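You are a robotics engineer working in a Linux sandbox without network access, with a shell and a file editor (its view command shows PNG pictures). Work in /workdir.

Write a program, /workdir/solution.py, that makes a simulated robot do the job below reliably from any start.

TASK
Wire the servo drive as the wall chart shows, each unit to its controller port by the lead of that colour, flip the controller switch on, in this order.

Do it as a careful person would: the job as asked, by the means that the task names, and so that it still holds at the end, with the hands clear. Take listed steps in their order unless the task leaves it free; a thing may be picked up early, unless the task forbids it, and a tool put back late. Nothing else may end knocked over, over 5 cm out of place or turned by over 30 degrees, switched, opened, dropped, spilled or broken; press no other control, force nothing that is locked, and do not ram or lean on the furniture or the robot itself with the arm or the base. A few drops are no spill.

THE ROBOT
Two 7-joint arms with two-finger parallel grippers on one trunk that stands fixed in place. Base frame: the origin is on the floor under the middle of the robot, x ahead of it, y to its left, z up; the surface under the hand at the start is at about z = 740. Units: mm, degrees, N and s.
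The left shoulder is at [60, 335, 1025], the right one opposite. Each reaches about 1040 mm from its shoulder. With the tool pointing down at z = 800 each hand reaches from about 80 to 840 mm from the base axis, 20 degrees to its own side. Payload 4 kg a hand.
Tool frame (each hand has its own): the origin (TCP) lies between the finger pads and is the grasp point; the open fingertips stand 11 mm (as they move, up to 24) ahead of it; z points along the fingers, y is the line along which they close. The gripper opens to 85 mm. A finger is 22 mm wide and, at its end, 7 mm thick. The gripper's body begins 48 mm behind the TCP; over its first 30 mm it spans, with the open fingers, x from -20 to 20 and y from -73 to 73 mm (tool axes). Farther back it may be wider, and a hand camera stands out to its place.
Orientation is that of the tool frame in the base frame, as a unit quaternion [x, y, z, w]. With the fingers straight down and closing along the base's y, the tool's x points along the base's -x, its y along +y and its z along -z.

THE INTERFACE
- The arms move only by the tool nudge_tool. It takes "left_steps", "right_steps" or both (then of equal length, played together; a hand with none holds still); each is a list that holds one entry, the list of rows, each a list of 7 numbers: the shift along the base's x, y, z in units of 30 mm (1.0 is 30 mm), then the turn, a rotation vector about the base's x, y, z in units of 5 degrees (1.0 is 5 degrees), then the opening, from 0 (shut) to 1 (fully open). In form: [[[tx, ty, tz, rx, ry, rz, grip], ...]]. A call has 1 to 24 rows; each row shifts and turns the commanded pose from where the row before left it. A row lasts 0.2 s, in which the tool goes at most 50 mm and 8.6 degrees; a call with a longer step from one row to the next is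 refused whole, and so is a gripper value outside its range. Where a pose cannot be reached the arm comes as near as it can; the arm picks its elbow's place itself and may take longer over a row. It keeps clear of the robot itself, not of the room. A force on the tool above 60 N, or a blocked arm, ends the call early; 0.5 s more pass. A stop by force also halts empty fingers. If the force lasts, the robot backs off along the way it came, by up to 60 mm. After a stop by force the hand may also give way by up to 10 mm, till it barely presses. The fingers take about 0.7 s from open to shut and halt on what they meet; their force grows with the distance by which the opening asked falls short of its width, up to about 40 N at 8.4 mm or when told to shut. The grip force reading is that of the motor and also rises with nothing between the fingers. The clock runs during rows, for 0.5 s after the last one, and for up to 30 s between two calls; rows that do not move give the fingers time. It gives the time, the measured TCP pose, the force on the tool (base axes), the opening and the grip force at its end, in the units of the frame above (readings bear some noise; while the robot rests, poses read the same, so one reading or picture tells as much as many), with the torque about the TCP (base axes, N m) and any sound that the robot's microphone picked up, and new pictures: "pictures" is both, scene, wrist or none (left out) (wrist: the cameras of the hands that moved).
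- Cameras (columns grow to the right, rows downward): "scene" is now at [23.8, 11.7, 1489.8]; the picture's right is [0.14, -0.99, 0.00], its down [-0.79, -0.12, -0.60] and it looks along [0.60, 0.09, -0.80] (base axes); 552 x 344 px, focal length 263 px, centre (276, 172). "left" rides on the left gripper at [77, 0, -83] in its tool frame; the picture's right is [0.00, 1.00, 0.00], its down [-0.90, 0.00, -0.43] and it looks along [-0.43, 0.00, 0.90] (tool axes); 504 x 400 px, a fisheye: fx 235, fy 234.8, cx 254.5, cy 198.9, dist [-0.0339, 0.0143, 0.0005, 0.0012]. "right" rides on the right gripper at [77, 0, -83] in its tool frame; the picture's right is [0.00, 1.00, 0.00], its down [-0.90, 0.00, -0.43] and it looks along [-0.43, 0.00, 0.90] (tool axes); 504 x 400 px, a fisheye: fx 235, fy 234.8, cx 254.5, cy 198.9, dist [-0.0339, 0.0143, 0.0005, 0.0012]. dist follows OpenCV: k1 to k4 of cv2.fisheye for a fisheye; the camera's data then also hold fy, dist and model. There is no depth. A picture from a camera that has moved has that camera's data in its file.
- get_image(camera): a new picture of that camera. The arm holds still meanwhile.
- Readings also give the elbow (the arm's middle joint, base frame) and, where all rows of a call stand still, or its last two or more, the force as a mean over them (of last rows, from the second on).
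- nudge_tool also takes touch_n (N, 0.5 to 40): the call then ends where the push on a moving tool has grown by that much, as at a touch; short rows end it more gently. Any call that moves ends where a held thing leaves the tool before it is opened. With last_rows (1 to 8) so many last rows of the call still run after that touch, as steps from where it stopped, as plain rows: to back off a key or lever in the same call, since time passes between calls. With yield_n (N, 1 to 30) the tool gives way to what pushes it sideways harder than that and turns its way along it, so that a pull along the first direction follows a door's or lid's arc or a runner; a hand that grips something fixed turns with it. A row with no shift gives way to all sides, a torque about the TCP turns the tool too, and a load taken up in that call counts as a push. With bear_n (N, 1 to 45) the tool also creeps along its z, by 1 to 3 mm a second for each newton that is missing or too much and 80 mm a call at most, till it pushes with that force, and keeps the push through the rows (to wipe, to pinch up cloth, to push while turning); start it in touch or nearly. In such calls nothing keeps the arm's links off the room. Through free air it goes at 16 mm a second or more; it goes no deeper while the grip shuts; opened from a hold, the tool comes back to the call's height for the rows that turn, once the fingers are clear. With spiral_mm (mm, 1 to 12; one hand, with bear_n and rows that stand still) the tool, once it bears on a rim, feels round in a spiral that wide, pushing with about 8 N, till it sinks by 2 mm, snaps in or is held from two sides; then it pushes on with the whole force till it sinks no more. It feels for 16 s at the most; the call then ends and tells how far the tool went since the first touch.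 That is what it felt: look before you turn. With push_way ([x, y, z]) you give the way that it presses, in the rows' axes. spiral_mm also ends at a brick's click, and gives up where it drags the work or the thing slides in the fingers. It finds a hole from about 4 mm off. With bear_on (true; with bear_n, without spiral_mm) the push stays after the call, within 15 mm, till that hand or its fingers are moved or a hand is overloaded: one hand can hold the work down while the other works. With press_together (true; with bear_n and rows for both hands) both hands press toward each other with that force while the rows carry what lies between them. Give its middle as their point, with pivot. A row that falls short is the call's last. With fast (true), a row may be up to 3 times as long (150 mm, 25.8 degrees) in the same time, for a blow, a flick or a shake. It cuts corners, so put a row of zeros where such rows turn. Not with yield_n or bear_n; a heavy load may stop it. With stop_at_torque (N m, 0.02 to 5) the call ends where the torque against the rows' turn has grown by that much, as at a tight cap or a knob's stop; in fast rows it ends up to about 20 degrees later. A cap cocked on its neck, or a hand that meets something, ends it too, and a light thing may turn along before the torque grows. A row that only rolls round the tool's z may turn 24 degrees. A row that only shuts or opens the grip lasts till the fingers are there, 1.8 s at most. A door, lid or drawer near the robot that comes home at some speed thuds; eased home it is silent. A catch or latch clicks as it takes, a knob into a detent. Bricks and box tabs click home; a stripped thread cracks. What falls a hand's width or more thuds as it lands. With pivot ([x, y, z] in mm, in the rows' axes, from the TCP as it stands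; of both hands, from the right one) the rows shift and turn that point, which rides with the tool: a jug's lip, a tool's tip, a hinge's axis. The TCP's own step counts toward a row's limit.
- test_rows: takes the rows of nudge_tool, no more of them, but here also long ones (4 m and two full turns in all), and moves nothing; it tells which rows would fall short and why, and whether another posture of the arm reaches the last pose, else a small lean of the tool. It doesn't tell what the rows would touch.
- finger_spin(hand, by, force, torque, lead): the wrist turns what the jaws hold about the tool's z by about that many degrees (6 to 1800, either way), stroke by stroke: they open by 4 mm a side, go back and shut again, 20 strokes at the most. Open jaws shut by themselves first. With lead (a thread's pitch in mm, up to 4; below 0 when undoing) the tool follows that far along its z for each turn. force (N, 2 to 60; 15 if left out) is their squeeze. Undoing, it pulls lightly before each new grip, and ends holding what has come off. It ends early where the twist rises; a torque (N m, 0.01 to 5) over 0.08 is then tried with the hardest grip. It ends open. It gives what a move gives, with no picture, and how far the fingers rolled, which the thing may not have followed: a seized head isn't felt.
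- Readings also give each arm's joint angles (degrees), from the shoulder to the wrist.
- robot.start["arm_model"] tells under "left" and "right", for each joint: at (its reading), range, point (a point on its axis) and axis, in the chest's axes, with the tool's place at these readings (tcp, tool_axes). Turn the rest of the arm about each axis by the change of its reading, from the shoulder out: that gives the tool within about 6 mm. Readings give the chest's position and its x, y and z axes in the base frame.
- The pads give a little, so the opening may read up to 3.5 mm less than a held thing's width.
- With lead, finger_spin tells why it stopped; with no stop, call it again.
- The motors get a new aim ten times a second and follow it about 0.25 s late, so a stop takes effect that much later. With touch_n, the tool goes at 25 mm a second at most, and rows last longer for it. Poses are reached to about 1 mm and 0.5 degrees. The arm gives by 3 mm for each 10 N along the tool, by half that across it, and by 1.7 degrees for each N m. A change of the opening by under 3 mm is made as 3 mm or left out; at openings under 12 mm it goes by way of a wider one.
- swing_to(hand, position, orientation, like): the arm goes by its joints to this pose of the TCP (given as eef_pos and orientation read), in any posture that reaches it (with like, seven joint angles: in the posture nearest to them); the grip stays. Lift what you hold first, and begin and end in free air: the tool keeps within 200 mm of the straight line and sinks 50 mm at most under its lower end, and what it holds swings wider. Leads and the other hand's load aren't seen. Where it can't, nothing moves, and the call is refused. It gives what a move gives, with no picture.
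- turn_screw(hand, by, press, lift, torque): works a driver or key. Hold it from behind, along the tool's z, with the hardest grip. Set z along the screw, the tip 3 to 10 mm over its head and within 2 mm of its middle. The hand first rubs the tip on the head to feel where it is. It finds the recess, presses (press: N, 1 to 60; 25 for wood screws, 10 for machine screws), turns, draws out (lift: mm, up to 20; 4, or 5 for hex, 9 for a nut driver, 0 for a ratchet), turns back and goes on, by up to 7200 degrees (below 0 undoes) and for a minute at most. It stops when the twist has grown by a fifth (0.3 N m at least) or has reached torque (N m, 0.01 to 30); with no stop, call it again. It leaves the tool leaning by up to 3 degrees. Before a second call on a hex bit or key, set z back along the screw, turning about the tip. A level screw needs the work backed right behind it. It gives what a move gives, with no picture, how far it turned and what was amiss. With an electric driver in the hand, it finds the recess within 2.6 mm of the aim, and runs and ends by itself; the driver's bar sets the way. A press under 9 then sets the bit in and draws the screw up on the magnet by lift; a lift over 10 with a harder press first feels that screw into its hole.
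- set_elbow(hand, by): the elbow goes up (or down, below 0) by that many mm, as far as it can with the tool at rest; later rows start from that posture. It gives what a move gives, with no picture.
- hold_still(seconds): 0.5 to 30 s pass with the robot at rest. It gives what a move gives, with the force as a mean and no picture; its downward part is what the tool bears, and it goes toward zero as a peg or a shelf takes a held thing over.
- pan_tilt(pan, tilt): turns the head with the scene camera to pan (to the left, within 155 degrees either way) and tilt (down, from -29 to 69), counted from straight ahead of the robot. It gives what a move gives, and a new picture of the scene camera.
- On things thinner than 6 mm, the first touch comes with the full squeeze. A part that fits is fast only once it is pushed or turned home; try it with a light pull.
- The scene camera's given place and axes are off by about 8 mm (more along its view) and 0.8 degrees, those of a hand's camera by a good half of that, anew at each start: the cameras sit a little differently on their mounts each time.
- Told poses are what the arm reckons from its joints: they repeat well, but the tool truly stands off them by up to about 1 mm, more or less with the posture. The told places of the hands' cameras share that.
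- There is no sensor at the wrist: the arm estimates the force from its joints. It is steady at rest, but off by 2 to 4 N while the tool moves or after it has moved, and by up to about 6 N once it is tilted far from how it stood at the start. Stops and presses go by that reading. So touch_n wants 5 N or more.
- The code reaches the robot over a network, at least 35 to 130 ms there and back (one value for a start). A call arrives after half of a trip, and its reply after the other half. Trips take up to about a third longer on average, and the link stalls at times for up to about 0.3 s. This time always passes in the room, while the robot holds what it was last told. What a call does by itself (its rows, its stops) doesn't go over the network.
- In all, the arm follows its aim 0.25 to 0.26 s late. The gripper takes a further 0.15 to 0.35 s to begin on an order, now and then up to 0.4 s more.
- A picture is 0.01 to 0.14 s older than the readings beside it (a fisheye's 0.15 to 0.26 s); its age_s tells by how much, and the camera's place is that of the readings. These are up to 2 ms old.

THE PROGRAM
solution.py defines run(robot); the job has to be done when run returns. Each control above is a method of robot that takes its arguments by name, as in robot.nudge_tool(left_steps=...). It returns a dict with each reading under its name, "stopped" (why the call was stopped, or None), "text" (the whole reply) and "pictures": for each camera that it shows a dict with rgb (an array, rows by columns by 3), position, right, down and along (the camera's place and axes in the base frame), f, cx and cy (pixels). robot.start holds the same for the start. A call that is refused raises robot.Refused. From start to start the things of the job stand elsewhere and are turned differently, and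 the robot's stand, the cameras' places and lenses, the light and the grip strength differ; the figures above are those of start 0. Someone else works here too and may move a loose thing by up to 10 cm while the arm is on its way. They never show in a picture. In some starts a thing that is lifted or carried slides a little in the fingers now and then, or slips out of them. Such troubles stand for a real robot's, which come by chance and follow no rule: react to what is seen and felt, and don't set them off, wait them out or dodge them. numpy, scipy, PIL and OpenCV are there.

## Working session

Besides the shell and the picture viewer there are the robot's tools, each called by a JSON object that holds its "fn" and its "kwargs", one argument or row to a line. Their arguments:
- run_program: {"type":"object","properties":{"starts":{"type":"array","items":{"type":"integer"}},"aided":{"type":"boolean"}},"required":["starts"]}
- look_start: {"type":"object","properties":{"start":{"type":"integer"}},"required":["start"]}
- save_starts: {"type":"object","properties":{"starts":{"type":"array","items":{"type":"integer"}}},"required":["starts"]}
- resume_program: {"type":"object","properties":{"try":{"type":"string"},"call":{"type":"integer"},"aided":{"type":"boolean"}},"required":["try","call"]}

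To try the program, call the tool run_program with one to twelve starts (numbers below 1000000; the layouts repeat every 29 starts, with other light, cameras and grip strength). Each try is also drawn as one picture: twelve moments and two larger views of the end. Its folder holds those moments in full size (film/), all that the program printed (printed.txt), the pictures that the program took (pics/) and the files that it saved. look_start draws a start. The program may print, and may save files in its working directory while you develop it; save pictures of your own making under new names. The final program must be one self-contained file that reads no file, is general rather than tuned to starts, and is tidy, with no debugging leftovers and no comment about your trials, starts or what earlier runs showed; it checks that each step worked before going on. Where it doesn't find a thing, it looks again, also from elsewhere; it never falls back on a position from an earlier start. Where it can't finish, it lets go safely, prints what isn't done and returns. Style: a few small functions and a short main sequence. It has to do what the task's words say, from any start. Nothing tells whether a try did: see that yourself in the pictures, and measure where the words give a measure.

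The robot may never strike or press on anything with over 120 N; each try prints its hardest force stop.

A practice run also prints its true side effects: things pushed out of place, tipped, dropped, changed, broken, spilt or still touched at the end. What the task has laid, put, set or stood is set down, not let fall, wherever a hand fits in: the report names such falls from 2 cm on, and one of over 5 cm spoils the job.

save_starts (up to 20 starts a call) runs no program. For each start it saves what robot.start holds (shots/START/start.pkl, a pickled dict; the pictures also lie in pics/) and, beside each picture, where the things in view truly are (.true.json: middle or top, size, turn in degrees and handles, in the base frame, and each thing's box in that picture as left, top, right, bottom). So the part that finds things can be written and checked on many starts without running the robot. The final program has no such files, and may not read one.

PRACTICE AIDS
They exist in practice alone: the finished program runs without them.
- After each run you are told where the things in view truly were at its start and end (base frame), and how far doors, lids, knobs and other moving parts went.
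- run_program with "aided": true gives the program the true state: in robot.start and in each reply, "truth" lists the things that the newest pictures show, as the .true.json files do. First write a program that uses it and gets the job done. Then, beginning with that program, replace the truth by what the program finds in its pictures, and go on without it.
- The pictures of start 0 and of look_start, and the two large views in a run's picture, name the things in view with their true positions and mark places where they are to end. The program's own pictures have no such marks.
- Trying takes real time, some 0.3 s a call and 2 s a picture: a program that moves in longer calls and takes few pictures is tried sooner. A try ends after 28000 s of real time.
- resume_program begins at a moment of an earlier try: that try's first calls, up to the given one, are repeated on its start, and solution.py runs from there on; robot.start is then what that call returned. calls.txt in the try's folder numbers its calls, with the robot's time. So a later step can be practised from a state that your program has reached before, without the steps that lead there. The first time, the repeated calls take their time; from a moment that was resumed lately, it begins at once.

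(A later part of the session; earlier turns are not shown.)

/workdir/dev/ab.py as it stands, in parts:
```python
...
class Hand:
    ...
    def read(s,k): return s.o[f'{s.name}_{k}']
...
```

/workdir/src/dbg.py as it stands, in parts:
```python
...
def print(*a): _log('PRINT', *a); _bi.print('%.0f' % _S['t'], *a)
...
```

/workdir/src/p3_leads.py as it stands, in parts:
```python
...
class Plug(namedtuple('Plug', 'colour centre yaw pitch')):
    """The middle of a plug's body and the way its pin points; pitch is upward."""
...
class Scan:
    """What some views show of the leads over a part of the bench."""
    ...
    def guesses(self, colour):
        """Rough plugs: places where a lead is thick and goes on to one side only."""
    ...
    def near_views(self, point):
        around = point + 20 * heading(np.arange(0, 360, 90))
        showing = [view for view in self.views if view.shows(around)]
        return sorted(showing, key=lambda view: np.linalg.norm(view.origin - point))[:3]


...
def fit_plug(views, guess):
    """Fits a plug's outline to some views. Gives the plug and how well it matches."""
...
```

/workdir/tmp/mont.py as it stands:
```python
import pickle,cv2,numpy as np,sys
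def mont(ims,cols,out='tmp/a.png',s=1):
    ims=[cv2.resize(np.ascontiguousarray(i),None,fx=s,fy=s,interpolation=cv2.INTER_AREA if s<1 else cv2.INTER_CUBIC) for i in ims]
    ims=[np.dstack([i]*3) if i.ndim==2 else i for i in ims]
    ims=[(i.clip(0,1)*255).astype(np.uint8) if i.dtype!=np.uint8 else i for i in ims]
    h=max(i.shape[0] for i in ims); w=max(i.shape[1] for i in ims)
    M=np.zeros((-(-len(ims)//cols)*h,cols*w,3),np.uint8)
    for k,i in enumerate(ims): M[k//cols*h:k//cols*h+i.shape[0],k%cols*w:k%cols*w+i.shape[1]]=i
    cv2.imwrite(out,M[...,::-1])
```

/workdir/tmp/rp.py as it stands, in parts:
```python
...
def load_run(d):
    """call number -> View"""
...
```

```bash
cd /workdir && sed -n 180,250p runs/014_start102/log.txt | cut -c1-150 | sed 's/  */ /g'
```

```text
 347 435.6 . r [609.5, -298.9, 917.6] lean 0.2 F [0.2, 0.4, 0.3] gap 29.6
 348 435.6 SURVEY 312 348 green -49,-310,7/26 -97,-210,7/25 | red -107,60,8/3 -109,140,7/-1 | blue -103,177,8/-6 -137,279,7/8 | black -148,317,5/12 
 348 435.6 > plug_in (green[ 585.3 -150.8 746.9] yaw 25 pitch 0.5 1 14)
 349 435.6 > inspect (right [ 585.3 -150.8 746.9])
 351 440.5 . r [585.4, -215.3, 851.7] lean 14.8 F [1.9, 0.4, 0.2] gap 29.6
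 354 442.2 . r [584.7, -85.7, 851.8] lean 14.7 F [0.8, 0.8, -0.1] gap 29.6
 357 443.7 . r [631.1, -151.2, 857.0] lean -0.1 F [1.0, 1.1, 1.9] gap 29.6
 358 443.7 < plug_grasp (green[ 584.8 -151. 747.5] yaw 26 pitch 0.0 14) ([-7. 0. 20.] 30)
 358 443.7 > descend_and_grip (right ([ 578.5 -154.1 767.5] yaw26) 30)
 359 446.3 . r [577.3, -154.1, 812.7] lean 15.3 F [0.6, 1.4, 0.7] gap 29.6
 360 449.2 . r [578.7, -154.1, 768.1] lean 14.9 F [1.8, 1.0, 1.3] gap 29.6
 361 451.0 . r [578.8, -154.1, 768.2] lean 14.9 F [1.7, 0.5, 1.4] gap 14.8
 362 455.1 . r [578.3, -153.7, 847.4] lean 14.9 F [1.7, 1.4, -1.3] gap 14.8
 363 467.5 . r [636.2, 79.3, 806.0] lean 14.9 F [0.2, 0.8, 0.8] gap 14.8
 364 467.5 < finger_offset ([636.2 79.3 806. ] yaw0 14.8) -1.3
 364 467.5 < aim (right [682.1 79.6 786. ] green) [682.1 80.4 786. ]
 364 467.5 > insert (right [660.1 80.4 806. ] 10.0)
 365 468.5 . r [643.0, 80.5, 806.5] lean 15.2 F [1.0, 1.7, 1.0] gap 14.8
 366 469.5 . r [644.0, 79.9, 806.3] lean 14.9 F [1.3, -0.1, -1.1] gap 14.8
 367 471.6 . r [652.0, 80.4, 806.5] lean 14.9 F [-0.3, 0.4, 1.2] gap 14.8 stopped in row 8 (right hand): the force on the tool changed by as much 
 368 472.6 . r [640.0, 80.1, 805.1] lean 14.9 F [-0.7, 1.4, 0.9] gap 14.8
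 369 473.5 . r [643.2, 80.4, 808.7] lean 14.9 F [0.8, 0.5, 1.1] gap 14.8
 370 474.4 . r [643.3, 80.4, 808.8] lean 14.8 F [1.9, 0.8, 0.1] gap 14.8
 371 476.7 . r [652.1, 80.4, 807.0] lean 14.5 F [0.1, -0.4, -0.1] gap 14.8 stopped in row 9 (right hand): the force on the tool changed by as much
 372 477.8 . r [640.6, 80.6, 808.5] lean 15.1 F [0.5, 1.0, 1.0] gap 14.8
 373 478.8 . r [643.0, 80.6, 804.0] lean 15.2 F [0.9, 1.3, 1.3] gap 14.8
 374 479.7 . r [642.9, 80.4, 803.5] lean 15.2 F [0.8, 1.3, 1.3] gap 14.8
 375 481.8 . r [649.6, 80.1, 804.0] lean 14.6 F [-0.2, 2.4, -0.4] gap 14.8 stopped in row 8 (right hand): the force on the tool changed by as much
 376 482.8 . r [640.6, 79.7, 803.6] lean 14.8 F [2.4, 2.2, 0.8] gap 14.8
 377 483.7 . r [642.8, 80.9, 810.6] lean 15.2 F [0.7, 0.8, 0.6] gap 14.8
 378 484.6 . r [642.8, 80.1, 810.4] lean 14.8 F [0.3, 0.9, 0.6] gap 14.8
 379 487.2 . r [652.4, 80.2, 808.1] lean 14.3 F [-0.9, 1.4, -0.6] gap 14.8 stopped in row 9 (right hand): the force on the tool changed by as much
 380 488.1 . r [641.0, 80.4, 810.4] lean 14.8 F [2.5, 0.3, 1.3] gap 14.8
 381 489.1 . r [642.1, 80.4, 801.9] lean 15.1 F [2.6, -0.2, 0.9] gap 14.8
 382 490.0 . r [643.2, 80.6, 801.2] lean 15.1 F [2.0, 0.2, 0.6] gap 14.8
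 383 492.1 . r [649.4, 80.6, 800.3] lean 14.7 F [0.2, 0.6, 1.4] gap 14.8 stopped in row 8 (right hand): the force on the tool changed by as much a
 384 493.3 . r [640.1, 80.3, 801.0] lean 14.9 F [0.5, 1.7, 1.4] gap 14.8
 385 494.3 . r [642.9, 80.5, 805.9] lean 15.1 F [0.5, -0.1, 1.6] gap 14.8
 386 495.2 . r [642.9, 80.5, 805.9] lean 14.9 F [-0.4, 0.4, 1.9] gap 14.8
 387 497.6 . r [653.4, 80.7, 807.0] lean 14.9 F [1.6, 3.1, 1.1] gap 14.8 stopped in row 9 (right hand): the force on the tool changed by as much a
 388 498.6 . r [638.7, 80.1, 805.9] lean 14.9 F [1.0, 0.1, -0.2] gap 14.8
 389 499.7 . r [643.3, 82.3, 808.1] lean 15.2 F [1.9, -0.9, 2.1] gap 14.8
 390 500.6 . r [643.1, 82.6, 805.9] lean 14.8 F [0.8, 1.3, 0.4] gap 14.8
 391 502.8 . r [650.4, 80.7, 807.2] lean 14.6 F [-0.3, 0.9, 0.6] gap 14.8 stopped in row 8 (right hand): the force on the tool changed by as much 
 392 503.7 . r [640.5, 82.3, 807.0] lean 15.1 F [1.9, 1.0, 2.1] gap 14.8
 393 504.6 . r [642.5, 78.8, 806.6] lean 15.1 F [0.0, 0.5, 1.6] gap 14.8
 394 505.6 . r [643.5, 78.5, 806.9] lean 14.8 F [0.3, 0.7, 0.6] gap 14.8
 395 508.0 . r [653.4, 80.1, 807.1] lean 14.6 F [1.7, 2.3, 0.3] gap 14.8 stopped in row 9 (right hand): the force on the tool changed by as much a
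 396 508.9 . r [639.3, 78.3, 807.1] lean 14.7 F [2.2, 1.6, 0.6] gap 14.8
 397 509.9 . r [642.7, 81.9, 804.6] lean 15.1 F [-0.1, 2.2, 1.3] gap 14.8
 398 510.8 . r [643.3, 83.2, 804.5] lean 15.1 F [0.5, -0.1, 0.4] gap 14.8
 399 512.8 . r [649.7, 83.1, 805.9] lean 14.7 F [-0.9, 0.6, 2.1] gap 14.8 stopped in row 7 (right hand): the force on the tool changed by as much 
 400 513.9 . r [640.6, 82.8, 804.8] lean 14.7 F [1.3, 1.1, 1.4] gap 14.8
 401 514.8 . r [643.2, 78.2, 804.8] lean 15.3 F [1.3, 1.1, 0.7] gap 14.8
 402 515.8 . r [642.9, 79.0, 804.9] lean 15.2 F [0.0, 0.3, 0.3] gap 14.8
 403 518.4 . r [653.3, 80.3, 806.9] lean 14.9 F [0.3, 1.9, 2.3] gap 14.8 stopped in row 10 (right hand): the force on the tool changed by as much 
 404 519.3 . r [640.8, 77.9, 806.0] lean 14.8 F [0.6, 0.0, 0.7] gap 14.8
 405 520.3 . r [642.4, 81.5, 811.2] lean 14.8 F [1.4, -0.8, -0.9] gap 14.8
 406 521.2 . r [643.8, 80.0, 813.8] lean 15.3 F [1.2, 0.3, 0.7] gap 14.8
 407 523.5 . r [649.5, 80.9, 812.1] lean 14.9 F [1.5, 1.0, 1.0] gap 14.8 stopped in row 8 (right hand): the force on the tool changed by as much a
 408 524.4 . r [640.6, 79.8, 814.0] lean 15.4 F [0.3, -0.1, 1.6] gap 14.8
 409 525.5 . r [643.1, 81.2, 798.3] lean 14.9 F [1.0, 2.1, 0.8] gap 14.8
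 410 526.6 . r [643.2, 79.9, 799.5] lean 14.7 F [1.6, -0.1, 0.5] gap 14.8
 411 528.8 . r [649.5, 80.3, 799.2] lean 14.9 F [0.2, 0.4, 0.6] gap 14.8 stopped in row 8 (right hand): the force on the tool changed by as much a
 412 529.7 . r [640.6, 79.6, 800.6] lean 15.1 F [1.6, 1.0, 1.6] gap 14.8
 412 529.7 < insert False
 412 529.7 > put_back (right green[ 585.3 -150.8 746.9] yaw 25 pitch 0.5 [-7. 0. 20.])
 413 530.9 . r [640.5, 79.6, 854.1] lean 14.9 F [2.3, 0.8, 3.2] gap 14.8
 414 535.3 . r [594.2, 16.0, 797.3] lean 15.1 F [0.7, 0.3, 0.3] gap 14.8
 415 537.6 . r [594.6, 16.5, 768.2] lean 15.2 F [1.2, 0.1, 2.1] gap 14.8
 416 539.1 . r [594.8, 16.6, 767.3] lean 15.2 F [0.8, -0.8, 1.0] gap 26.0
```

```bash
cd /workdir && head -75 runs/014_start102/log.txt | cut -c1-170 | sed 's/  */ /g'
```

```text
 1 3.6 . l [500.7, 329.7, 1019.9] lean 50.1 F [0.0, -3.5, -0.6] gap 85.1
 3 23.5 . r [499.0, -329.5, 1019.8] lean 50.1 F [-0.6, 0.1, 0.1] gap 85.1
 6 39.5 . l [439.8, 300.1, 999.5] lean 25.0 F [0.9, -1.7, 0.6] gap 85.1
 9 41.7 . l [439.4, 100.1, 1000.3] lean 25.0 F [-0.5, -0.8, -1.9] gap 85.1
 11 44.3 . l [428.0, 273.8, 1012.1] lean 19.8 F [2.1, -2.8, 1.3] gap 85.1 left hand out of reach, approached as far as the arm can: row 5 (row 5: joint 5 at its end (
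 13 45.9 . r [440.0, -300.1, 1000.2] lean 24.8 F [-1.1, -0.9, 1.2] gap 85.1
 16 48.5 . r [440.0, -99.9, 1000.6] lean 24.8 F [-0.2, 0.1, 1.7] gap 85.1
 18 54.5 . r [420.0, -420.5, 1019.3] lean 14.9 F [1.8, 0.8, 0.0] gap 85.1
 20 55.9 . l [390.0, 300.6, 999.7] lean 25.1 F [0.8, -2.0, 0.7] gap 85.1
 23 57.9 . l [389.4, 99.1, 1000.2] lean 25.1 F [0.2, -1.7, -0.2] gap 85.1
 25 60.7 . l [420.5, 420.4, 1020.3] lean 14.8 F [0.4, -1.8, 0.5] gap 85.1
 27 62.3 . r [390.1, -299.8, 999.7] lean 25.1 F [0.7, 0.3, 1.2] gap 85.1
 30 64.5 . r [389.9, -99.7, 1000.5] lean 25.1 F [1.5, 0.5, 0.6] gap 85.1
 32 73.8 . r [420.4, -419.2, 1020.7] lean 15.1 F [-1.2, 0.6, -0.4] gap 85.1
 34 75.5 . l [489.6, 299.4, 999.5] lean 25.2 F [0.0, -1.7, -0.1] gap 85.1
 37 77.6 . l [490.5, 100.7, 999.8] lean 25.0 F [1.7, -1.2, -0.8] gap 85.1
 39 79.9 . l [419.5, 419.4, 1020.0] lean 15.3 F [0.0, -2.1, -0.9] gap 85.1
 41 82.5 . r [490.8, -300.9, 998.7] lean 25.0 F [1.4, 0.6, 2.1] gap 85.1
 44 84.6 . r [488.5, -99.7, 1000.5] lean 25.0 F [1.7, -0.7, 1.4] gap 85.1
 47 96.6 . r [621.3, -258.4, 846.2] lean 15.1 F [0.8, -0.5, 0.8] gap 85.1
 50 98.9 . r [606.8, -245.8, 838.5] lean 12.7 F [2.7, 2.2, 0.1] gap 85.1
 53 101.1 . r [620.2, -167.2, 846.0] lean 15.5 F [0.7, -0.5, 0.5] gap 85.1
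 56 103.4 . r [606.1, -180.1, 837.2] lean 12.6 F [1.9, 0.7, 2.2] gap 85.1
 59 105.7 . r [610.6, 68.0, 848.9] lean 15.0 F [1.6, 0.5, 1.6] gap 85.1
 62 107.7 . r [606.0, 8.3, 839.8] lean 12.9 F [1.5, 0.9, -0.8] gap 85.1
 65 110.4 . r [611.3, 9.4, 846.6] lean 14.6 F [0.5, -0.6, 0.3] gap 85.1
 67 116.3 . r [419.5, -420.4, 1018.6] lean 15.2 F [0.7, 1.2, 1.7] gap 85.1
 69 118.8 . l [620.9, 339.8, 850.5] lean 14.8 F [-0.4, -2.3, -2.1] gap 85.1
 72 121.1 . l [606.5, 352.7, 841.3] lean 12.9 F [1.7, -4.7, -1.0] gap 85.1
 75 123.4 . l [619.8, 431.7, 849.9] lean 15.0 F [0.5, -0.5, -1.3] gap 85.1
 78 125.7 . l [606.0, 417.9, 841.5] lean 13.1 F [-0.7, 0.0, 1.4] gap 85.1
 81 128.2 . l [610.5, 132.6, 850.0] lean 15.0 F [-0.7, -1.6, -1.9] gap 85.1
 84 130.3 . l [606.7, 191.9, 842.0] lean 12.9 F [0.3, -0.4, 0.2] gap 85.1
 87 133.0 . l [610.5, 192.1, 847.5] lean 14.6 F [0.9, -2.9, -0.9] gap 85.1
 88 133.0 MOUNT left [-3.53, -1.623, -10.141, 0.157, 0.303, -0.07] SOCKETS [681.7 785.1] [-171.1 79. -254.2 38.9 -65.7 118.8 198.9 319.3 159.1 454.1]
 88 133.0 MOUNT right [-1.832, 0.734, -15.707, -0.039, 0.48, -0.192] SOCKETS [682.1 786.3] [-171.1 79.6 -253.3 39.3 -66. 119.5 199.2 318.5 159.7 452.5]
 89 138.2 . l [610.5, 192.2, 847.4] lean 14.6 F [0.9, -2.7, -0.8] gap 30.4
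 91 140.5 . l [609.2, 48.7, 916.7] lean -0.1 F [-1.4, -3.1, -1.5] gap 30.4
 94 142.5 . l [438.7, 134.9, 917.5] lean -0.0 F [-0.9, -1.9, -1.3] gap 30.4
 97 144.6 . l [609.7, 223.0, 916.7] lean -0.1 F [0.4, -2.0, -1.9] gap 30.4
 100 146.7 . l [439.3, 308.5, 917.6] lean -0.1 F [-0.2, -0.9, 0.0] gap 30.4
 103 148.9 . l [609.3, 396.0, 917.0] lean 0.2 F [0.6, -1.9, -0.6] gap 30.4
 106 151.0 . l [438.8, 481.9, 916.6] lean -0.1 F [0.5, -0.8, -0.4] gap 30.4
 109 153.1 . l [609.2, 568.8, 916.9] lean 0.0 F [-0.7, -3.3, -0.8] gap 30.4
 111 155.7 . l [421.2, 420.3, 1020.8] lean 15.1 F [0.7, -2.0, -1.6] gap 30.4
 112 157.7 . r [419.9, -419.9, 1018.7] lean 15.2 F [1.4, 0.9, 1.0] gap 29.6
 114 160.6 . r [438.5, -38.1, 916.7] lean -0.0 F [1.9, 1.0, 0.7] gap 29.6
 117 162.8 . r [609.4, -125.3, 917.9] lean -0.0 F [1.6, 1.2, 0.0] gap 29.6
 120 164.8 . r [438.3, -211.2, 916.7] lean -0.1 F [0.8, 0.2, 3.0] gap 29.6
 123 166.9 . r [610.1, -298.5, 916.9] lean -0.1 F [1.6, 0.7, 0.2] gap 29.6
 124 166.9 SURVEY 88 124 green -50,-309,7/26 -97,-210,7/25 | red -64,-5,8/-7 -50,104,8/-8 | blue -105,173,8/17 -137,279,7/17 | black -163,-40,5/-8 -148,69,7/-8 | yellow
 124 166.9 > lay (black[533.7 127.5 746.6] yaw -8 pitch -2.0 [533.7 487.5 0. ] 14 ([512.1 554.1 825. ]))
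 125 166.9 > inspect (left [533.7 127.5 746.6])
 126 172.4 . r [419.7, -419.2, 1020.0] lean 15.4 F [1.4, 0.1, 0.6] gap 29.6
 128 175.1 . l [534.0, 192.8, 851.3] lean 14.9 F [-2.0, -1.5, 0.4] gap 30.4
 131 176.7 . l [533.4, 62.2, 851.6] lean 14.9 F [1.4, -1.5, -0.7] gap 30.4
 134 178.2 . l [578.8, 127.8, 856.7] lean 0.2 F [0.8, -0.8, -1.8] gap 30.4
 135 178.2 < plug_grasp (black[533.9 127.1 748. ] yaw -8 pitch 0.0 14) ([-7. 0. 20.] 30)
 135 178.2 > descend_and_grip (left ([527. 128. 768.] yaw-8) 30)
 136 180.7 . l [526.9, 128.1, 813.2] lean 14.6 F [-1.5, -1.8, 0.3] gap 30.4
 137 183.7 . l [527.2, 128.5, 767.9] lean 15.2 F [0.0, -1.3, -0.9] gap 30.4
 138 186.0 . l [526.8, 128.3, 768.1] lean 15.3 F [1.0, -0.9, 1.5] gap 16.0
 139 190.1 . l [526.0, 127.6, 847.7] lean 15.0 F [-0.3, -0.8, -0.2] gap 16.0
 140 211.0 . l [526.5, 487.2, 837.1] lean 14.9 F [0.3, -0.9, -2.6] gap 16.0
 141 213.1 . l [527.1, 487.4, 797.6] lean 14.9 F [1.7, -2.4, 1.3] gap 16.0
 142 215.2 . l [526.7, 487.4, 768.6] lean 14.9 F [0.5, -2.2, -0.7] gap 16.0
 143 216.8 . l [526.7, 487.4, 768.6] lean 14.9 F [0.6, -2.3, -0.5] gap 26.0
 144 217.9 . l [516.7, 487.6, 823.9] lean 14.9 F [1.5, -2.4, -1.1] gap 26.0
 145 218.9 . l [516.5, 487.5, 854.9] lean 14.9 F [-0.4, -1.5, -0.3] gap 26.0
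 146 220.4 . l [420.8, 420.2, 1019.4] lean 15.2 F [1.7, -2.9, -0.5] gap 26.0
 148 223.3 . r [439.4, -38.5, 917.9] lean -0.3 F [1.5, 0.3, 1.2] gap 29.6
 151 226.1 . r [609.2, -124.5, 916.9] lean 0.2 F [1.0, 1.1, 2.0] gap 29.6
 154 228.2 . r [438.2, -211.8, 917.1] lean -0.1 F [1.6, 1.6, 1.3] gap 29.6
 157 230.2 . r [609.4, -298.2, 916.7] lean -0.0 F [0.7, 1.0, 0.3] gap 29.6
 159 232.3 . r [419.7, -419.7, 1019.7] lean 15.2 F [1.0, 0.7, 1.0] gap 29.6
```

```bash
cd /workdir && cat > tmp/ins.py <<'E'
import re,sys,glob
for d in sorted(sum((glob.glob('runs/'+a) for a in sys.argv[1:]),[])):
    L=open(d+'/log.txt').read().split('\n'); out=[]
    i=0; col=None
    while i<len(L):
        m=re.search(r'< aim .*\] (\w+)\)',L[i])
        if m: col=m[1]
        m=re.search(r'> insert \((\w+) \[\s*([-\d.]+)\s+([-\d.]+)\s+([-\d.]+)\s*\] ([\d.]+)',L[i])
        if m:
            x,y,z,pin=map(float,m.groups()[1:]); s=[]; t=L[i].split()[1]; j=i+1; k=0
            while '< insert' not in L[j] and j<len(L)-2:
                q=re.search(r'\. [lr] \[([-\d.]+), ([-\d.]+), ([-\d.]+)\]',L[j])
                if q:
                    p=[float(v) for v in q.groups()]
                    if 'the force on the tool changed' in L[j]: s.append('%.1f(%.1f,%.1f)'%(p[0]-x+pin,p[1]-y,p[2]-z))
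                    if 'snap' in L[j]: s.append('SNAP%.1f'%(p[0]-x))
                if 'push_home' in L[j]: s.append('P'+L[j].split()[-1][0])
                j+=1
            print(d[-3:],t,m[1][0],col,' '.join(s),L[j].split()[-1][0])
        i+=1
E
python3 tmp/ins.py '014_start10[0-4]'
```

```text
100 366.1 l green 5.5(-0.1,0.1) SNAP1.6 PT T
100 981.3 l blue 8.2(-0.3,0.6) SNAP0.9 PT T
100 1047.1 r blue 2.6(1.2,-2.1) PF 3.4(1.6,1.5) 3.4(0.8,-3.1) 3.4(1.5,3.0) 3.9(1.5,-5.3) 3.6(0.5,-1.8) 3.3(3.3,0.0) 3.3(-0.6,-1.3) 3.3(2.9,-2.3) 3.5(-1.1,-2.1) 3.4(1.0,5.3) 6.4(1.0,-8.8) F
100 1212.4 r blue 1.3(1.9,-1.7) 1.1(0.8,0.8) 1.2(1.3,-3.1) 1.3(0.7,3.7) 1.2(1.6,-5.4) 1.0(1.1,-0.9) 1.2(3.0,0.2) 1.3(-0.9,0.1) 1.4(3.3,-2.3) 1.2(-0.5,-2.7) 1.1(1.2,5.5) 1.2(1.5,-7.3) F
100 1365.1 l black 10.1(-0.2,-1.4) SNAP1.3 PT T
100 1571.6 l black -5.4(-0.6,0.6) -5.7(-0.2,2.8) -5.4(-0.7,-1.9) -5.7(-0.7,4.8) -5.3(-0.7,-4.2) -5.4(0.5,-0.3) -5.7(1.8,1.0) -5.4(-2.4,1.0) -5.6(1.5,-0.4) -5.4(-2.8,-1.3) -5.4(-0.4,6.9) -5.5(-0.5,-6.4) F
100 1674.6 l black 10.1(-0.1,-0.7) SNAP1.0 PT T
100 1779.3 l yellow 17.9(-0.1,0.8) SNAP-1.4 PT T
100 1839.7 l yellow 18.7(0.1,0.0) SNAP1.0 PT T
100 2625.7 r blue 2.0(1.4,-1.2) 2.0(1.0,0.3) 1.7(0.9,-2.6) 2.0(1.6,3.6) 1.9(1.4,-4.8) 1.9(2.0,-0.5) 1.9(3.9,-0.4) 1.8(-0.2,0.6) 1.8(3.6,-2.6) 1.9(-0.1,-2.5) 1.9(1.7,5.0) 1.8(1.4,-7.5) F
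100 2745.5 r blue 2.1(0.9,0.4) 8.1(0.9,0.8) SNAP-1.0 PT T
101 248.3 r green 3.5(0.0,-1.0) SNAP-2.6 PT T
101 329.0 r green 3.0(-0.1,0.3) SNAP-2.0 PT T
101 478.6 r red 5.8(-0.1,0.7) SNAP-0.5 PT T
101 553.8 r red 6.5(0.8,0.7) SNAP2.1 PT T
101 639.1 r blue 7.9(0.1,0.3) SNAP-0.3 PT T
101 716.4 l blue 8.1(0.0,0.7) SNAP1.8 PT T
101 794.6 r black 16.8(0.2,0.6) SNAP-1.5 PT T
101 871.2 l black 3.4(0.4,1.4) SNAP3.3 PT T
101 953.1 l yellow 19.9(0.3,0.2) SNAP1.0 PT T
101 1034.5 l yellow 18.7(0.2,-0.2) SNAP-1.0 PT T
102 467.5 r green 1.9(0.0,0.5) 2.0(0.0,1.0) -0.5(-0.3,-2.0) 2.3(-0.2,2.1) -0.7(0.2,-5.7) 3.3(0.3,1.0) 0.3(0.3,1.2) 3.3(-0.3,1.1) -0.4(2.7,-0.1) 3.2(-0.1,0.9) -0.6(0.5,6.1) -0.6(-0.1,-6.8) F
102 599.9 r green 4.7(0.2,-0.2) SNAP0.0 PT T
102 668.1 l green 3.4(-0.2,-0.1) SNAP-0.3 PT T
102 747.5 r red 5.7(0.1,0.5) SNAP-1.8 PT T
102 815.6 l red 5.3(-0.1,0.1) SNAP-0.1 PT T
102 893.0 l blue 7.4(-0.3,0.3) SNAP-0.5 PT T
102 967.0 l blue 6.3(-0.3,0.1) SNAP-0.1 PT T
102 1040.5 l black 18.5(-0.2,0.8) SNAP0.3 PT T
102 1115.5 l black 18.8(-0.2,0.2) SNAP-1.1 PT T
102 1193.3 l yellow 19.2(-0.2,-0.2) SNAP0.8 PT T
102 1263.3 l yellow 19.0(-0.3,0.8) SNAP0.4 PT T
103 568.5 r red 1.8(0.7,0.4) 4.8(1.3,2.1) 0.6(1.7,-3.8) 4.7(1.5,2.3) SNAP-0.1 PT T
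103 899.9 l blue 10.4(-0.2,0.1) SNAP-0.8 PT T
103 1254.7 l yellow 18.3(-0.1,0.4) SNAP-1.3 PT T
103 1316.2 l yellow 18.3(0.1,-0.3) SNAP-0.5 PT T
104 318.5 l green 4.3(-0.1,-0.6) SNAP0.6 PT T
104 774.9 l red 4.3(0.2,0.5) SNAP1.2 PT T
104 1013.1 l blue 8.4(-0.3,0.1) SNAP0.2 PT T
104 1177.6 l blue 9.6(-0.1,0.5) SNAP-2.4 PT T
104 1232.6 l black 11.8(-0.6,-1.5) SNAP1.0 PT T
104 1299.2 l black 20.7(-0.7,0.1) PF PF F
104 1463.6 l black 19.4(-0.1,-0.6) SNAP1.0 PT T
104 1519.6 l yellow 14.0(0.2,0.5) SNAP0.7 PT T
104 1625.0 l yellow 19.8(-0.1,0.2) SNAP0.2 PT T
```

```bash
cd /workdir && awk '$2>=1270 && $2<=1372' runs/014_start104/log.txt | cut -c1-170 | sed 's/  */ /g' | head -70
```

```text
1227 1273.4 . l [569.5, 31.6, 885.2] lean 15.1 F [0.1, -0.7, 0.0] gap 30.0
1230 1275.0 . l [569.9, -99.7, 886.2] lean 14.9 F [1.6, -0.7, -0.8] gap 30.0
1233 1276.5 . l [587.5, -33.2, 889.3] lean -0.2 F [-0.4, -1.2, -0.2] gap 30.0
1234 1276.5 < plug_grasp (black[568.1 -33.6 781.8] yaw -167 pitch -6.8 20) ([-11. 0. 23.5] 30)
1234 1276.5 > descend_and_grip (left ([576. -31.7 806.4] yaw-167) 30)
1235 1282.7 . l [577.6, -31.1, 850.7] lean 8.4 F [0.2, -0.9, -1.5] gap 30.0
1236 1283.4 . l [577.6, -31.2, 850.8] lean 8.4 F [0.1, -0.9, -1.2] gap 30.0
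1237 1286.2 . l [575.5, -32.1, 806.8] lean 8.4 F [0.7, -0.5, 0.5] gap 30.0
1238 1287.9 . l [575.0, -31.9, 806.9] lean 8.5 F [-0.5, 0.3, 0.2] gap 16.0
1239 1290.6 . l [573.0, -31.0, 851.8] lean 14.7 F [1.0, -0.1, -1.0] gap 16.0
1240 1298.4 . l [562.3, 98.6, 808.2] lean 14.9 F [1.1, 0.0, 0.5] gap 16.0
1241 1299.2 . l [562.5, 98.7, 808.5] lean 14.9 F [1.0, 0.0, 0.6] gap 16.0
1242 1299.2 < finger_offset ([562.5 98.7 808.5] yaw-0 16.0) -0.8
1242 1299.2 < aim (left [631.6 99.6 786. ] black) [631.6 100.2 786. ]
1242 1299.2 > insert (left [605.6 100.2 809.5] 30.0)
1243 1300.2 . l [568.8, 100.6, 809.2] lean 14.9 F [0.5, 0.5, 0.3] gap 16.0
1244 1301.2 . l [568.7, 100.3, 809.6] lean 14.9 F [0.9, 0.1, -0.7] gap 16.0
1245 1305.5 . l [596.3, 99.5, 809.6] lean 14.2 F [-4.5, 0.1, 1.8] gap 16.0 stopped in row 19 (left hand): the force on the tool changed by as much as was asked; the co
1246 1306.8 . l [598.1, 99.4, 809.1] lean 14.4 F [-8.9, 0.8, 2.1] gap 16.0
1247 1308.2 . l [599.3, 99.4, 809.0] lean 14.1 F [-12.4, 1.4, 3.3] gap 16.0
1248 1309.5 . l [599.5, 99.1, 809.3] lean 13.6 F [-18.7, 2.7, 5.0] gap 16.0
1249 1310.8 . l [600.1, 98.7, 809.4] lean 13.1 F [-26.0, 4.2, 7.0] gap 16.0
1250 1312.2 . l [600.3, 98.6, 809.5] lean 12.9 F [-31.7, 4.9, 9.6] gap 16.0
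1251 1313.5 . l [601.9, 98.2, 809.5] lean 12.5 F [-35.9, 6.4, 10.9] gap 16.0
1252 1314.9 . l [616.6, 98.2, 811.2] lean 14.3 F [-18.0, 0.9, 6.9] gap 16.0
1253 1316.2 . l [616.8, 98.1, 811.3] lean 13.7 F [-24.8, 2.8, 8.8] gap 16.0
1254 1317.5 . l [617.0, 98.1, 811.3] lean 13.3 F [-33.4, 5.2, 12.9] gap 16.0
1255 1318.9 . l [617.2, 98.0, 811.4] lean 12.7 F [-39.6, 5.8, 14.6] gap 16.0
1256 1320.2 . l [617.4, 97.9, 811.6] lean 12.1 F [-41.2, 8.4, 16.3] gap 16.0
1257 1321.6 . l [617.6, 97.9, 811.7] lean 11.5 F [-42.6, 10.9, 17.1] gap 16.0
1258 1322.9 . l [617.8, 98.0, 811.9] lean 10.9 F [-42.4, 10.6, 18.5] gap 16.0
1259 1324.3 . l [618.1, 98.0, 812.0] lean 10.2 F [-42.8, 10.0, 19.2] gap 16.0
1260 1325.8 . l [616.8, 97.8, 811.1] lean 13.4 F [-29.1, 3.8, 10.1] gap 16.0
1261 1327.1 . l [616.3, 98.7, 810.0] lean 14.9 F [-2.9, -0.5, 1.5] gap 16.0
1261 1327.1 < push_home (left 46) False
1262 1329.1 . l [567.5, 100.5, 809.3] lean 15.2 F [1.8, 0.1, 0.9] gap 16.0
1263 1330.0 . l [567.9, 100.5, 811.9] lean 15.2 F [1.2, -0.1, 0.6] gap 16.0
1264 1331.0 . l [569.0, 99.4, 811.4] lean 14.6 F [1.0, -0.7, 1.0] gap 16.0
1265 1336.3 . l [612.4, 99.7, 811.7] lean 14.5 F [0.6, 0.0, 0.2] gap 16.0
1266 1337.6 . l [616.2, 99.9, 811.6] lean 14.5 F [0.1, 0.3, 0.2] gap 16.0
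1267 1339.0 . l [616.4, 99.8, 811.7] lean 14.2 F [-7.5, 2.2, 2.3] gap 16.0
1268 1340.3 . l [616.6, 99.8, 811.8] lean 13.8 F [-15.3, 3.6, 4.6] gap 16.0
1269 1341.8 . l [616.8, 99.4, 812.0] lean 13.3 F [-23.1, 5.9, 7.3] gap 16.0
1270 1343.1 . l [617.0, 99.4, 812.1] lean 13.0 F [-28.3, 6.3, 8.7] gap 16.0
1271 1344.5 . l [617.2, 99.4, 812.2] lean 12.5 F [-35.7, 8.1, 10.7] gap 16.0
1272 1345.8 . l [617.3, 99.4, 812.3] lean 11.8 F [-39.9, 11.0, 12.7] gap 16.0
1273 1347.1 . l [617.5, 99.3, 812.5] lean 11.3 F [-40.8, 11.2, 13.7] gap 16.0
1274 1348.5 . l [617.8, 99.3, 812.6] lean 10.7 F [-41.5, 10.7, 15.8] gap 16.0
1275 1349.8 . l [618.1, 99.2, 812.9] lean 10.0 F [-41.8, 10.2, 17.0] gap 16.0
1276 1351.2 . l [618.4, 99.2, 813.0] lean 9.3 F [-41.6, 10.0, 17.9] gap 16.0
1277 1353.0 . l [618.5, 99.4, 812.8] lean 8.6 F [-3.8, -0.6, 1.9] gap 16.0 stops so far: 1 stopped in row 4 (left hand): the arm was blocked (hand on something outsid
1278 1354.3 . l [618.8, 99.3, 812.9] lean 8.1 F [-10.5, 1.3, 4.8] gap 16.0 stops so far: 1
1279 1355.7 . l [619.0, 99.3, 813.0] lean 7.7 F [-16.9, 3.3, 6.6] gap 16.0 stops so far: 1
1280 1356.8 . l [618.5, 99.4, 812.2] lean 8.7 F [-0.9, -0.9, 1.4] gap 16.0 stops so far: 1
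1280 1356.8 < push_home (left 46) False
1281 1358.8 . l [566.1, 99.3, 812.7] lean 8.8 F [0.3, -0.3, 0.2] gap 16.0 stops so far: 1
1281 1358.8 < insert False
1281 1358.8 > put_back (left black[569.6 -34. 780.1] yaw 17 pitch 17.7 [-11. 0. 23.5])
1282 1359.7 . l [566.1, 99.5, 854.3] lean 8.7 F [1.5, 1.2, -1.3] gap 16.0 stops so far: 1
1283 1363.2 . l [531.2, 64.1, 801.6] lean 14.9 F [0.9, 0.1, 0.3] gap 16.0 stops so far: 1
1284 1365.2 . l [531.3, 63.2, 782.7] lean 15.1 F [0.3, 0.8, 3.8] gap 16.0 stops so far: 1 stopped in row 7 (left hand): the force on the tool changed by as much as was
1285 1366.8 . l [531.7, 63.6, 781.2] lean 15.1 F [0.8, 0.1, 1.5] gap 25.6 stops so far: 1
1286 1367.9 . l [521.4, 63.9, 836.5] lean 15.1 F [1.6, 0.0, 1.3] gap 25.6 stops so far: 1
1286 1367.9 ! plug_in the black plug did not go in
1286 1367.9 PRINT the black plug did not go in
1287 1368.8 . l [521.3, 64.0, 854.9] lean 15.1 F [0.6, 1.0, -0.9] gap 25.6 stops so far: 1
1288 1370.1 . l [521.3, 63.7, 853.9] lean 15.1 F [0.5, 1.4, -0.7] gap 29.6 stops so far: 1
1290 1371.9 . l [389.8, 35.9, 917.8] lean -0.1 F [0.1, -1.1, -1.9] gap 29.6 stops so far: 1
```

```bash
cd /workdir && for a in "1000 1052" "1180 1216" "1540 1575" "2590 2628"; do set -- $a; awk -v a=$1 -v b=$2 '$2>=a && $2<=b' runs/014_start100/log.txt | grep -v 'SURVEY' | tail -17 | cut -c1-190 | sed 's/  */ /g'; echo; done
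```

```text
 988 1017.8 . test right hand would fall short: row 1 (row 1: joint 3, 5 at its end (1 is at the shoulder); short by 46.0 mm and 11.0 degrees; another posture of the arm
 990 1019.7 . r [538.8, 28.0, 870.7] lean 14.9 F [-0.1, 1.4, -0.1] gap 29.5
 992 1019.7 . test right hand would fall short: row 1 (row 1: joint 3, 5 at its end (1 is at the shoulder); short by 46.0 mm and 10.0 degrees; another posture of the arm
 992 1019.7 < plug_grasp (blue[563.7 73.3 747.5] yaw -11 pitch 0.0 32) ([-11. 0. 20.] 23)
 992 1019.7 > descend_and_grip (right ([552.9 75.3 767.5] yaw-11) 23)
 993 1021.9 . r [538.9, 28.2, 870.5] lean 14.9 F [-0.3, 1.3, -0.1] gap 22.7
 994 1023.7 . r [553.0, 75.2, 813.1] lean 15.0 F [-2.2, -0.9, -1.2] gap 22.7
 995 1026.7 . r [553.1, 75.5, 767.4] lean 15.0 F [-2.2, 1.2, 0.3] gap 22.7
 996 1028.3 . r [553.2, 75.5, 767.6] lean 15.0 F [-1.9, 0.7, 0.5] gap 15.1
 997 1032.5 . r [553.2, 75.6, 847.1] lean 15.0 F [-2.1, 1.9, -0.1] gap 14.8
 998 1047.1 . r [578.5, -216.0, 806.1] lean 15.5 F [-1.5, 1.1, -0.2] gap 14.8
 999 1047.1 < finger_offset ([ 578.5 -216. 806.1] yaw-1 14.8) -1.2
 999 1047.1 < aim (right [ 633.1 -216.3 786. ] blue) [ 633.1 -214.8 786. ]
 999 1047.1 > insert (right [ 607.1 -214.8 806. ] 13.0)
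1000 1048.0 . r [578.5, -215.9, 806.3] lean 15.5 F [-1.6, 0.9, 0.0] gap 14.8 right hand out of reach, approached as far as the arm can: row 1 (row 1: joint 3, 5 at its end (1 is at the sh
1001 1049.2 . r [586.1, -213.3, 804.7] lean 15.5 F [-1.5, 0.8, -1.6] gap 14.8
1002 1051.8 . r [596.7, -213.6, 803.9] lean 14.8 F [-2.6, 0.7, -0.1] gap 14.8 stopped in row 10 (right hand): the force on the tool changed by as much as was asked; the commanded pose now

1143 1193.8 . r [568.8, -112.7, 851.3] lean 14.9 F [-1.5, 1.1, -1.7] gap 29.9 stops so far: 1
1145 1193.8 . test right hand would fall short: row 1 (row 1: joint 3, 5 at its end (1 is at the shoulder); short by 69.0 mm and 15.0 degrees; another posture of the arm
1146 1193.8 . test right hand would fall short: row 1 (row 1: joint 3, 5 at its end (1 is at the shoulder); short by 39.0 mm and 2.0 degrees; another posture of the arm 
1147 1193.8 . test right hand would fall short: row 1 (row 1: joint 3, 5 at its end (1 is at the shoulder); short by 167.0 mm and 15.0 degrees; another posture of the ar
1147 1193.8 < plug_grasp (blue[ 569.1 -177.6 747.5] yaw -44 pitch 0.0 44) ([-7. 0. 20.] 23)
1147 1193.8 > descend_and_grip (right ([ 564.1 -172.7 767.5] yaw-44) 23)
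1148 1196.2 . r [568.9, -112.8, 851.4] lean 14.9 F [-1.4, 1.3, -1.6] gap 22.7 stops so far: 1
1149 1198.8 . r [564.5, -173.6, 812.4] lean 14.6 F [-3.3, 1.1, 1.6] gap 22.7 stops so far: 1
1150 1201.6 . r [564.3, -172.8, 767.4] lean 14.7 F [-2.2, 2.1, -1.6] gap 22.7 stops so far: 1
1151 1203.4 . r [565.2, -172.6, 767.7] lean 14.7 F [-2.3, 2.9, -1.2] gap 15.1 stops so far: 1
1152 1207.6 . r [563.9, -172.7, 848.2] lean 15.1 F [-2.9, 2.3, -0.9] gap 14.8 stops so far: 1
1153 1212.4 . r [583.7, -215.9, 805.7] lean 15.8 F [-2.0, 1.1, -0.1] gap 14.8 stops so far: 1
1154 1212.4 < finger_offset ([ 583.7 -215.9 805.7] yaw-0 14.8) -1.3
1154 1212.4 < aim (right [ 633.1 -216.3 786. ] blue) [ 633.1 -214.5 786. ]
1154 1212.4 > insert (right [ 611.1 -214.5 806. ] 13.0)
1155 1213.4 . r [583.8, -215.9, 805.8] lean 15.8 F [-2.3, 1.3, -0.1] gap 14.8 right hand out of reach, approached as far as the arm can: row 1 (row 1: joint 3, 5 at its end (1 is at the s
1156 1214.5 . r [589.9, -213.3, 806.0] lean 15.8 F [-2.6, 1.7, -0.3] gap 14.8 stops so far: 1

1475 1547.8 . r [422.7, -391.7, 1005.8] lean 15.4 F [-2.6, 0.6, 0.0] gap 29.5 right hand out of reach, approached as far as the arm can: row 1 (row 1: joint 1, 5 at its end (1 is at the s
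1477 1550.7 . l [548.1, 129.4, 849.7] lean 14.9 F [-0.9, -0.9, -1.9] gap 29.9 stops so far: 1
1480 1552.5 . l [547.6, -0.5, 849.9] lean 14.9 F [-1.4, -1.3, -2.4] gap 29.9 stops so far: 1
1483 1554.1 . l [588.3, 64.0, 854.5] lean 0.1 F [-1.1, -1.4, -2.0] gap 29.9 stops so far: 1
1484 1554.1 < plug_grasp (black[539.9 63.3 746.1] yaw 1 pitch 8.3 44) ([-7. 0. 23.5] 23)
1484 1554.1 > descend_and_grip (left ([529.5 63.2 768.4] yaw1) 23)
1485 1556.7 . l [588.3, 63.9, 854.6] lean 0.1 F [-1.1, -1.4, -1.8] gap 22.7 stops so far: 1
1486 1558.7 . l [529.3, 63.4, 813.7] lean 23.2 F [-1.3, -2.0, -0.2] gap 22.7 stops so far: 1
1487 1561.7 . l [530.0, 63.3, 770.4] lean 23.5 F [-1.0, -2.7, 3.8] gap 22.7 stops so far: 1
1488 1563.3 . l [529.8, 62.0, 770.3] lean 23.5 F [-1.2, -2.6, 2.8] gap 16.6 stops so far: 1
1489 1567.5 . l [532.8, 64.7, 849.7] lean 14.7 F [-0.7, -2.2, -3.0] gap 16.6 stops so far: 1
1490 1571.6 . l [566.2, 49.6, 809.1] lean 15.1 F [-0.4, -1.4, -1.9] gap 16.6 stops so far: 1
1491 1571.6 < finger_offset ([566.2 49.6 809.1] yaw-0 16.6) -1.1
1491 1571.6 < aim (left [632.1 49.6 786. ] black) [632.1 49.9 786. ]
1491 1571.6 > insert (left [610.1 49.9 809.5] 30.0)
1492 1572.8 . l [573.1, 49.8, 809.2] lean 15.1 F [-1.8, -1.5, -2.4] gap 16.6 stops so far: 1
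1493 1573.8 . l [573.0, 49.7, 810.3] lean 15.1 F [-1.7, -1.3, -3.4] gap 16.6 stops so far: 1

2492 2602.6 . r [555.4, -187.9, 851.1] lean 15.4 F [-3.1, -0.4, 0.5] gap 29.5 stops so far: 1
2495 2604.5 . r [556.5, -58.6, 849.6] lean 15.1 F [-1.8, 1.5, 0.3] gap 29.5 stops so far: 1
2497 2604.5 . test right hand would fall short: row 1 (row 1: joint 3, 5 at its end (1 is at the shoulder); short by 49.0 mm and 12.0 degrees; another posture of the arm
2499 2606.3 . r [530.5, -168.1, 870.5] lean 14.7 F [-0.8, 3.1, 1.4] gap 29.5 stops so far: 1
2501 2606.3 . test right hand would fall short: row 1 (row 1: joint 3, 5 at its end (1 is at the shoulder); short by 62.0 mm and 13.0 degrees; another posture of the arm
2501 2606.3 < plug_grasp (blue[ 556.3 -123.1 747.5] yaw -61 pitch 0.0 14) ([-7. 0. 20.] 30)
2501 2606.3 > descend_and_grip (right ([ 552.9 -117. 767.5] yaw-61) 30)
2502 2609.8 . r [552.4, -117.4, 812.0] lean 14.8 F [-1.8, 0.3, 0.8] gap 29.5 stops so far: 1
2503 2612.6 . r [553.4, -116.9, 767.9] lean 15.3 F [-1.6, 2.4, 0.8] gap 29.5 stops so far: 1
2504 2614.4 . r [553.4, -116.9, 768.1] lean 15.3 F [-1.6, 2.2, 1.2] gap 16.9 stops so far: 1
2505 2618.6 . r [553.1, -116.9, 848.4] lean 15.3 F [-2.7, -0.2, 0.5] gap 16.9 stops so far: 1
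2506 2625.7 . r [583.1, -214.9, 805.7] lean 15.2 F [-1.6, 2.3, 2.0] gap 16.9 stops so far: 1
2507 2625.7 < finger_offset ([ 583.1 -214.9 805.7] yaw-1 16.9) -1.5
2507 2625.7 < aim (right [ 633.1 -216.3 786. ] blue) [ 633.1 -214.5 786. ]
2507 2625.7 > insert (right [ 611.1 -214.5 806. ] 13.0)
2508 2626.7 . r [583.1, -214.9, 805.8] lean 15.2 F [-1.4, 2.2, 2.0] gap 16.9 right hand out of reach, approached as far as the arm can: row 1 (row 1: joint 3, 5 at its end (1 is at the sh
2509 2627.7 . r [590.5, -213.8, 805.5] lean 15.7 F [-2.0, 1.2, 0.9] gap 16.9 stops so far: 1
```

```bash
cd /workdir && python3 - <<'E'
exec(open('tmp/rp.py').read())
calls,get=load_run('runs/014_start100')
ims=[]
for c in (999,1154,2507,1491):
    v=get(c); ims.append(v.rgb[110:290,165:345].astype(np.uint8))
cs=[c for c in calls if 2640<c<2700][-1:]
import re
L=open('runs/014_start100/log.txt').read().split('\n')
ok=[int(l.split()[0]) for l in L if '< aim' in l and 'blue' in l]; print(ok)
for c in (ok[0],ok[-1]):
    v=get(c); ims.append(v.rgb[110:290,165:345].astype(np.uint8))
calls,get=load_run('runs/014_start104')
for c in (1242,1228,1231):
    v=get(c); ims.append(v.rgb[70:250,165:345].astype(np.uint8) if c==1242 else cv2.resize(v.rgb[0:260,122:382],(180,180)).astype(np.uint8))
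mont(ims,3,s=2)
E
```

```text
[946, 999, 1154, 2507, 2601]
```

View /workdir/tmp/a.png

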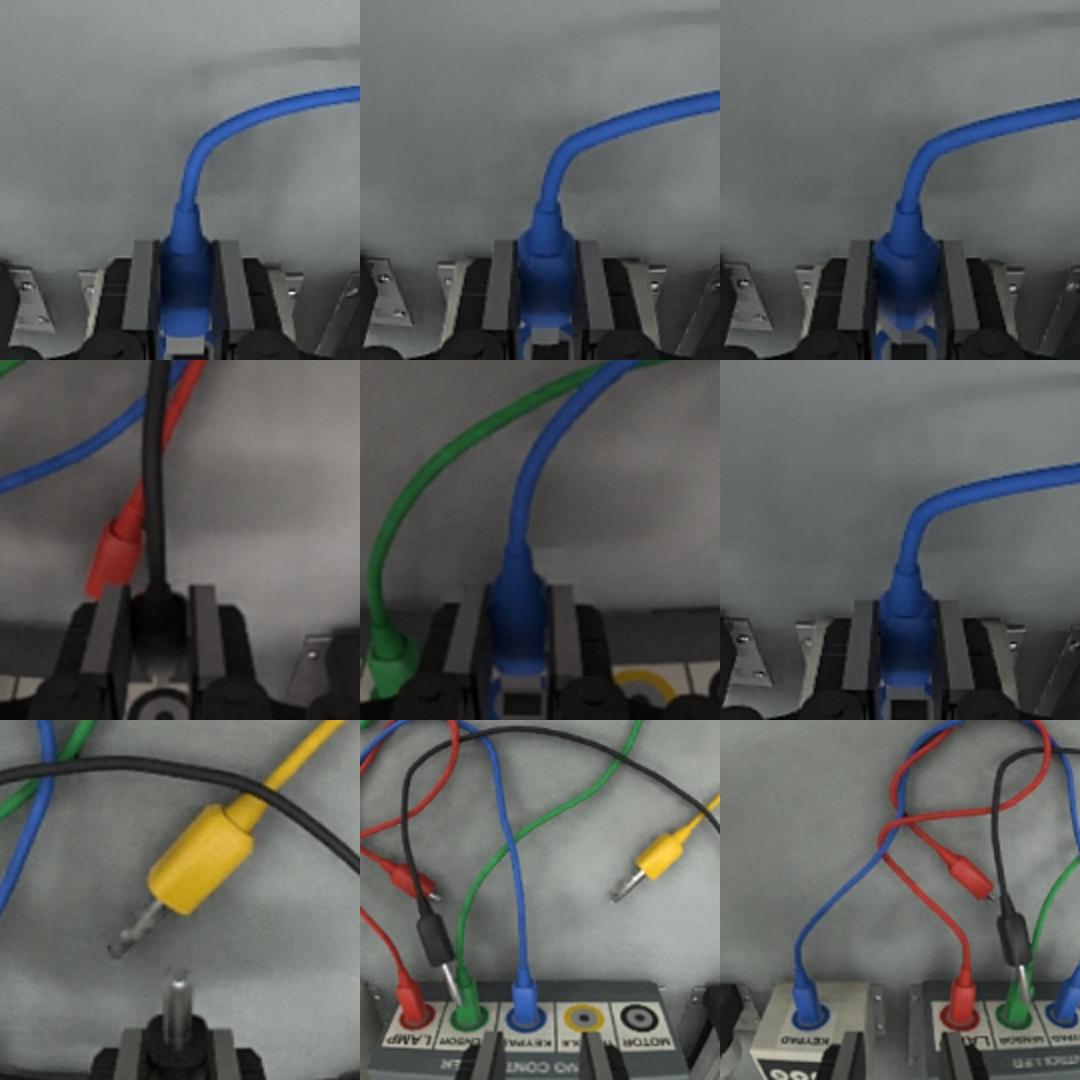

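```bash
cd /workdir && W=230 ./lg 014_start104 1230 1280; python3 - <<'E'
exec(open('tmp/rp.py').read())
calls,get=load_run('runs/014_start104')
V=[get(c) for c in (1228,1231,1234)]
pt=np.array([569.6,-34,780.1])
sc=Scan(V,pt-90,np.minimum(pt+90,[629.6,1e9,1e9]))
for g in sc.guesses('black'):
    print('guess',g, fit_plug(sc.near_views(g.centre),g) if len(sc.near_views(g.centre))>1 else None)
print(fit_plug(V,Plug('black',pt,17,17.7)))
print(fit_plug(V,Plug('black',pt,197,-17.7)))
E
```

```text
1186 1232.6 < aim (left [631.6 219.6 786. ] black) [631.6 220.4 786. ]
1186 1232.6 > insert (left [609.6 220.4 809.5] 30.0)
1197 1248.2 < push_home (left 46) True
1197 1248.2 < insert True
1224 1268.2 SURVEY 1199 1224 green -216,-30,5/-47 | red -91,-17,7/-123 | black -63,6,40/17 | yellow -107,146,5/-39 -75,471,7/42
1224 1268.2 > plug_in (black[569.6 -34. 780.1] yaw 17 pitch 17.7 0 20)
1234 1276.5 < plug_grasp (black[568.1 -33.6 781.8] yaw -167 pitch -6.8 20) ([-11. 0. 23.5] 30)
guess Plug(colour='black', centre=array([ 627.6, -100. ,  786. ]), yaw=np.int64(90), pitch=0) None
guess Plug(colour='black', centre=array([609.6,   0. , 782. ]), yaw=np.int64(40), pitch=0) (Plug(colour='black', centre=array([606.3,  -0.8, 782.6]), yaw=np.float64(56.924912151360445), pitch=np.float64(-28.930773488431225)), np.float64(0.7432156462692812))
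guess Plug(colour='black', centre=array([563.6, -34. , 778. ]), yaw=np.int64(-180), pitch=0) (Plug(colour='black', centre=array([568.1, -33.6, 781.8]), yaw=np.float64(-166.72231281755785), pitch=np.float64(-6.772931564431161)), np.float64(0.7148789830283031))
guess Plug(colour='black', centre=array([613.6, -40. , 778. ]), yaw=np.int64(-20), pitch=0) (Plug(colour='black', centre=array([601.6, -41.1, 782.5]), yaw=np.float64(-10.17594356435859), pitch=np.float64(-19.943204245718785)), np.float64(0.7214530164059465))
guess Plug(colour='black', centre=array([623.6,  54. , 770. ]), yaw=np.int64(60), pitch=0) (Plug(colour='black', centre=array([614.6,  55.9, 774.4]), yaw=np.float64(86.77844037141801), pitch=np.float64(-4.478753786596099)), np.float64(0.7023390790875815))
(Plug(colour='black', centre=array([569.1, -33.3, 782. ]), yaw=np.float64(18.047747466215128), pitch=np.float64(18.54353695319346)), np.float64(0.8023266626155854))
(Plug(colour='black', centre=array([569.4, -33.2, 782.7]), yaw=np.float64(-164.92600475040683), pitch=np.float64(-19.831962419168523)), np.float64(0.6696533059343074))
```

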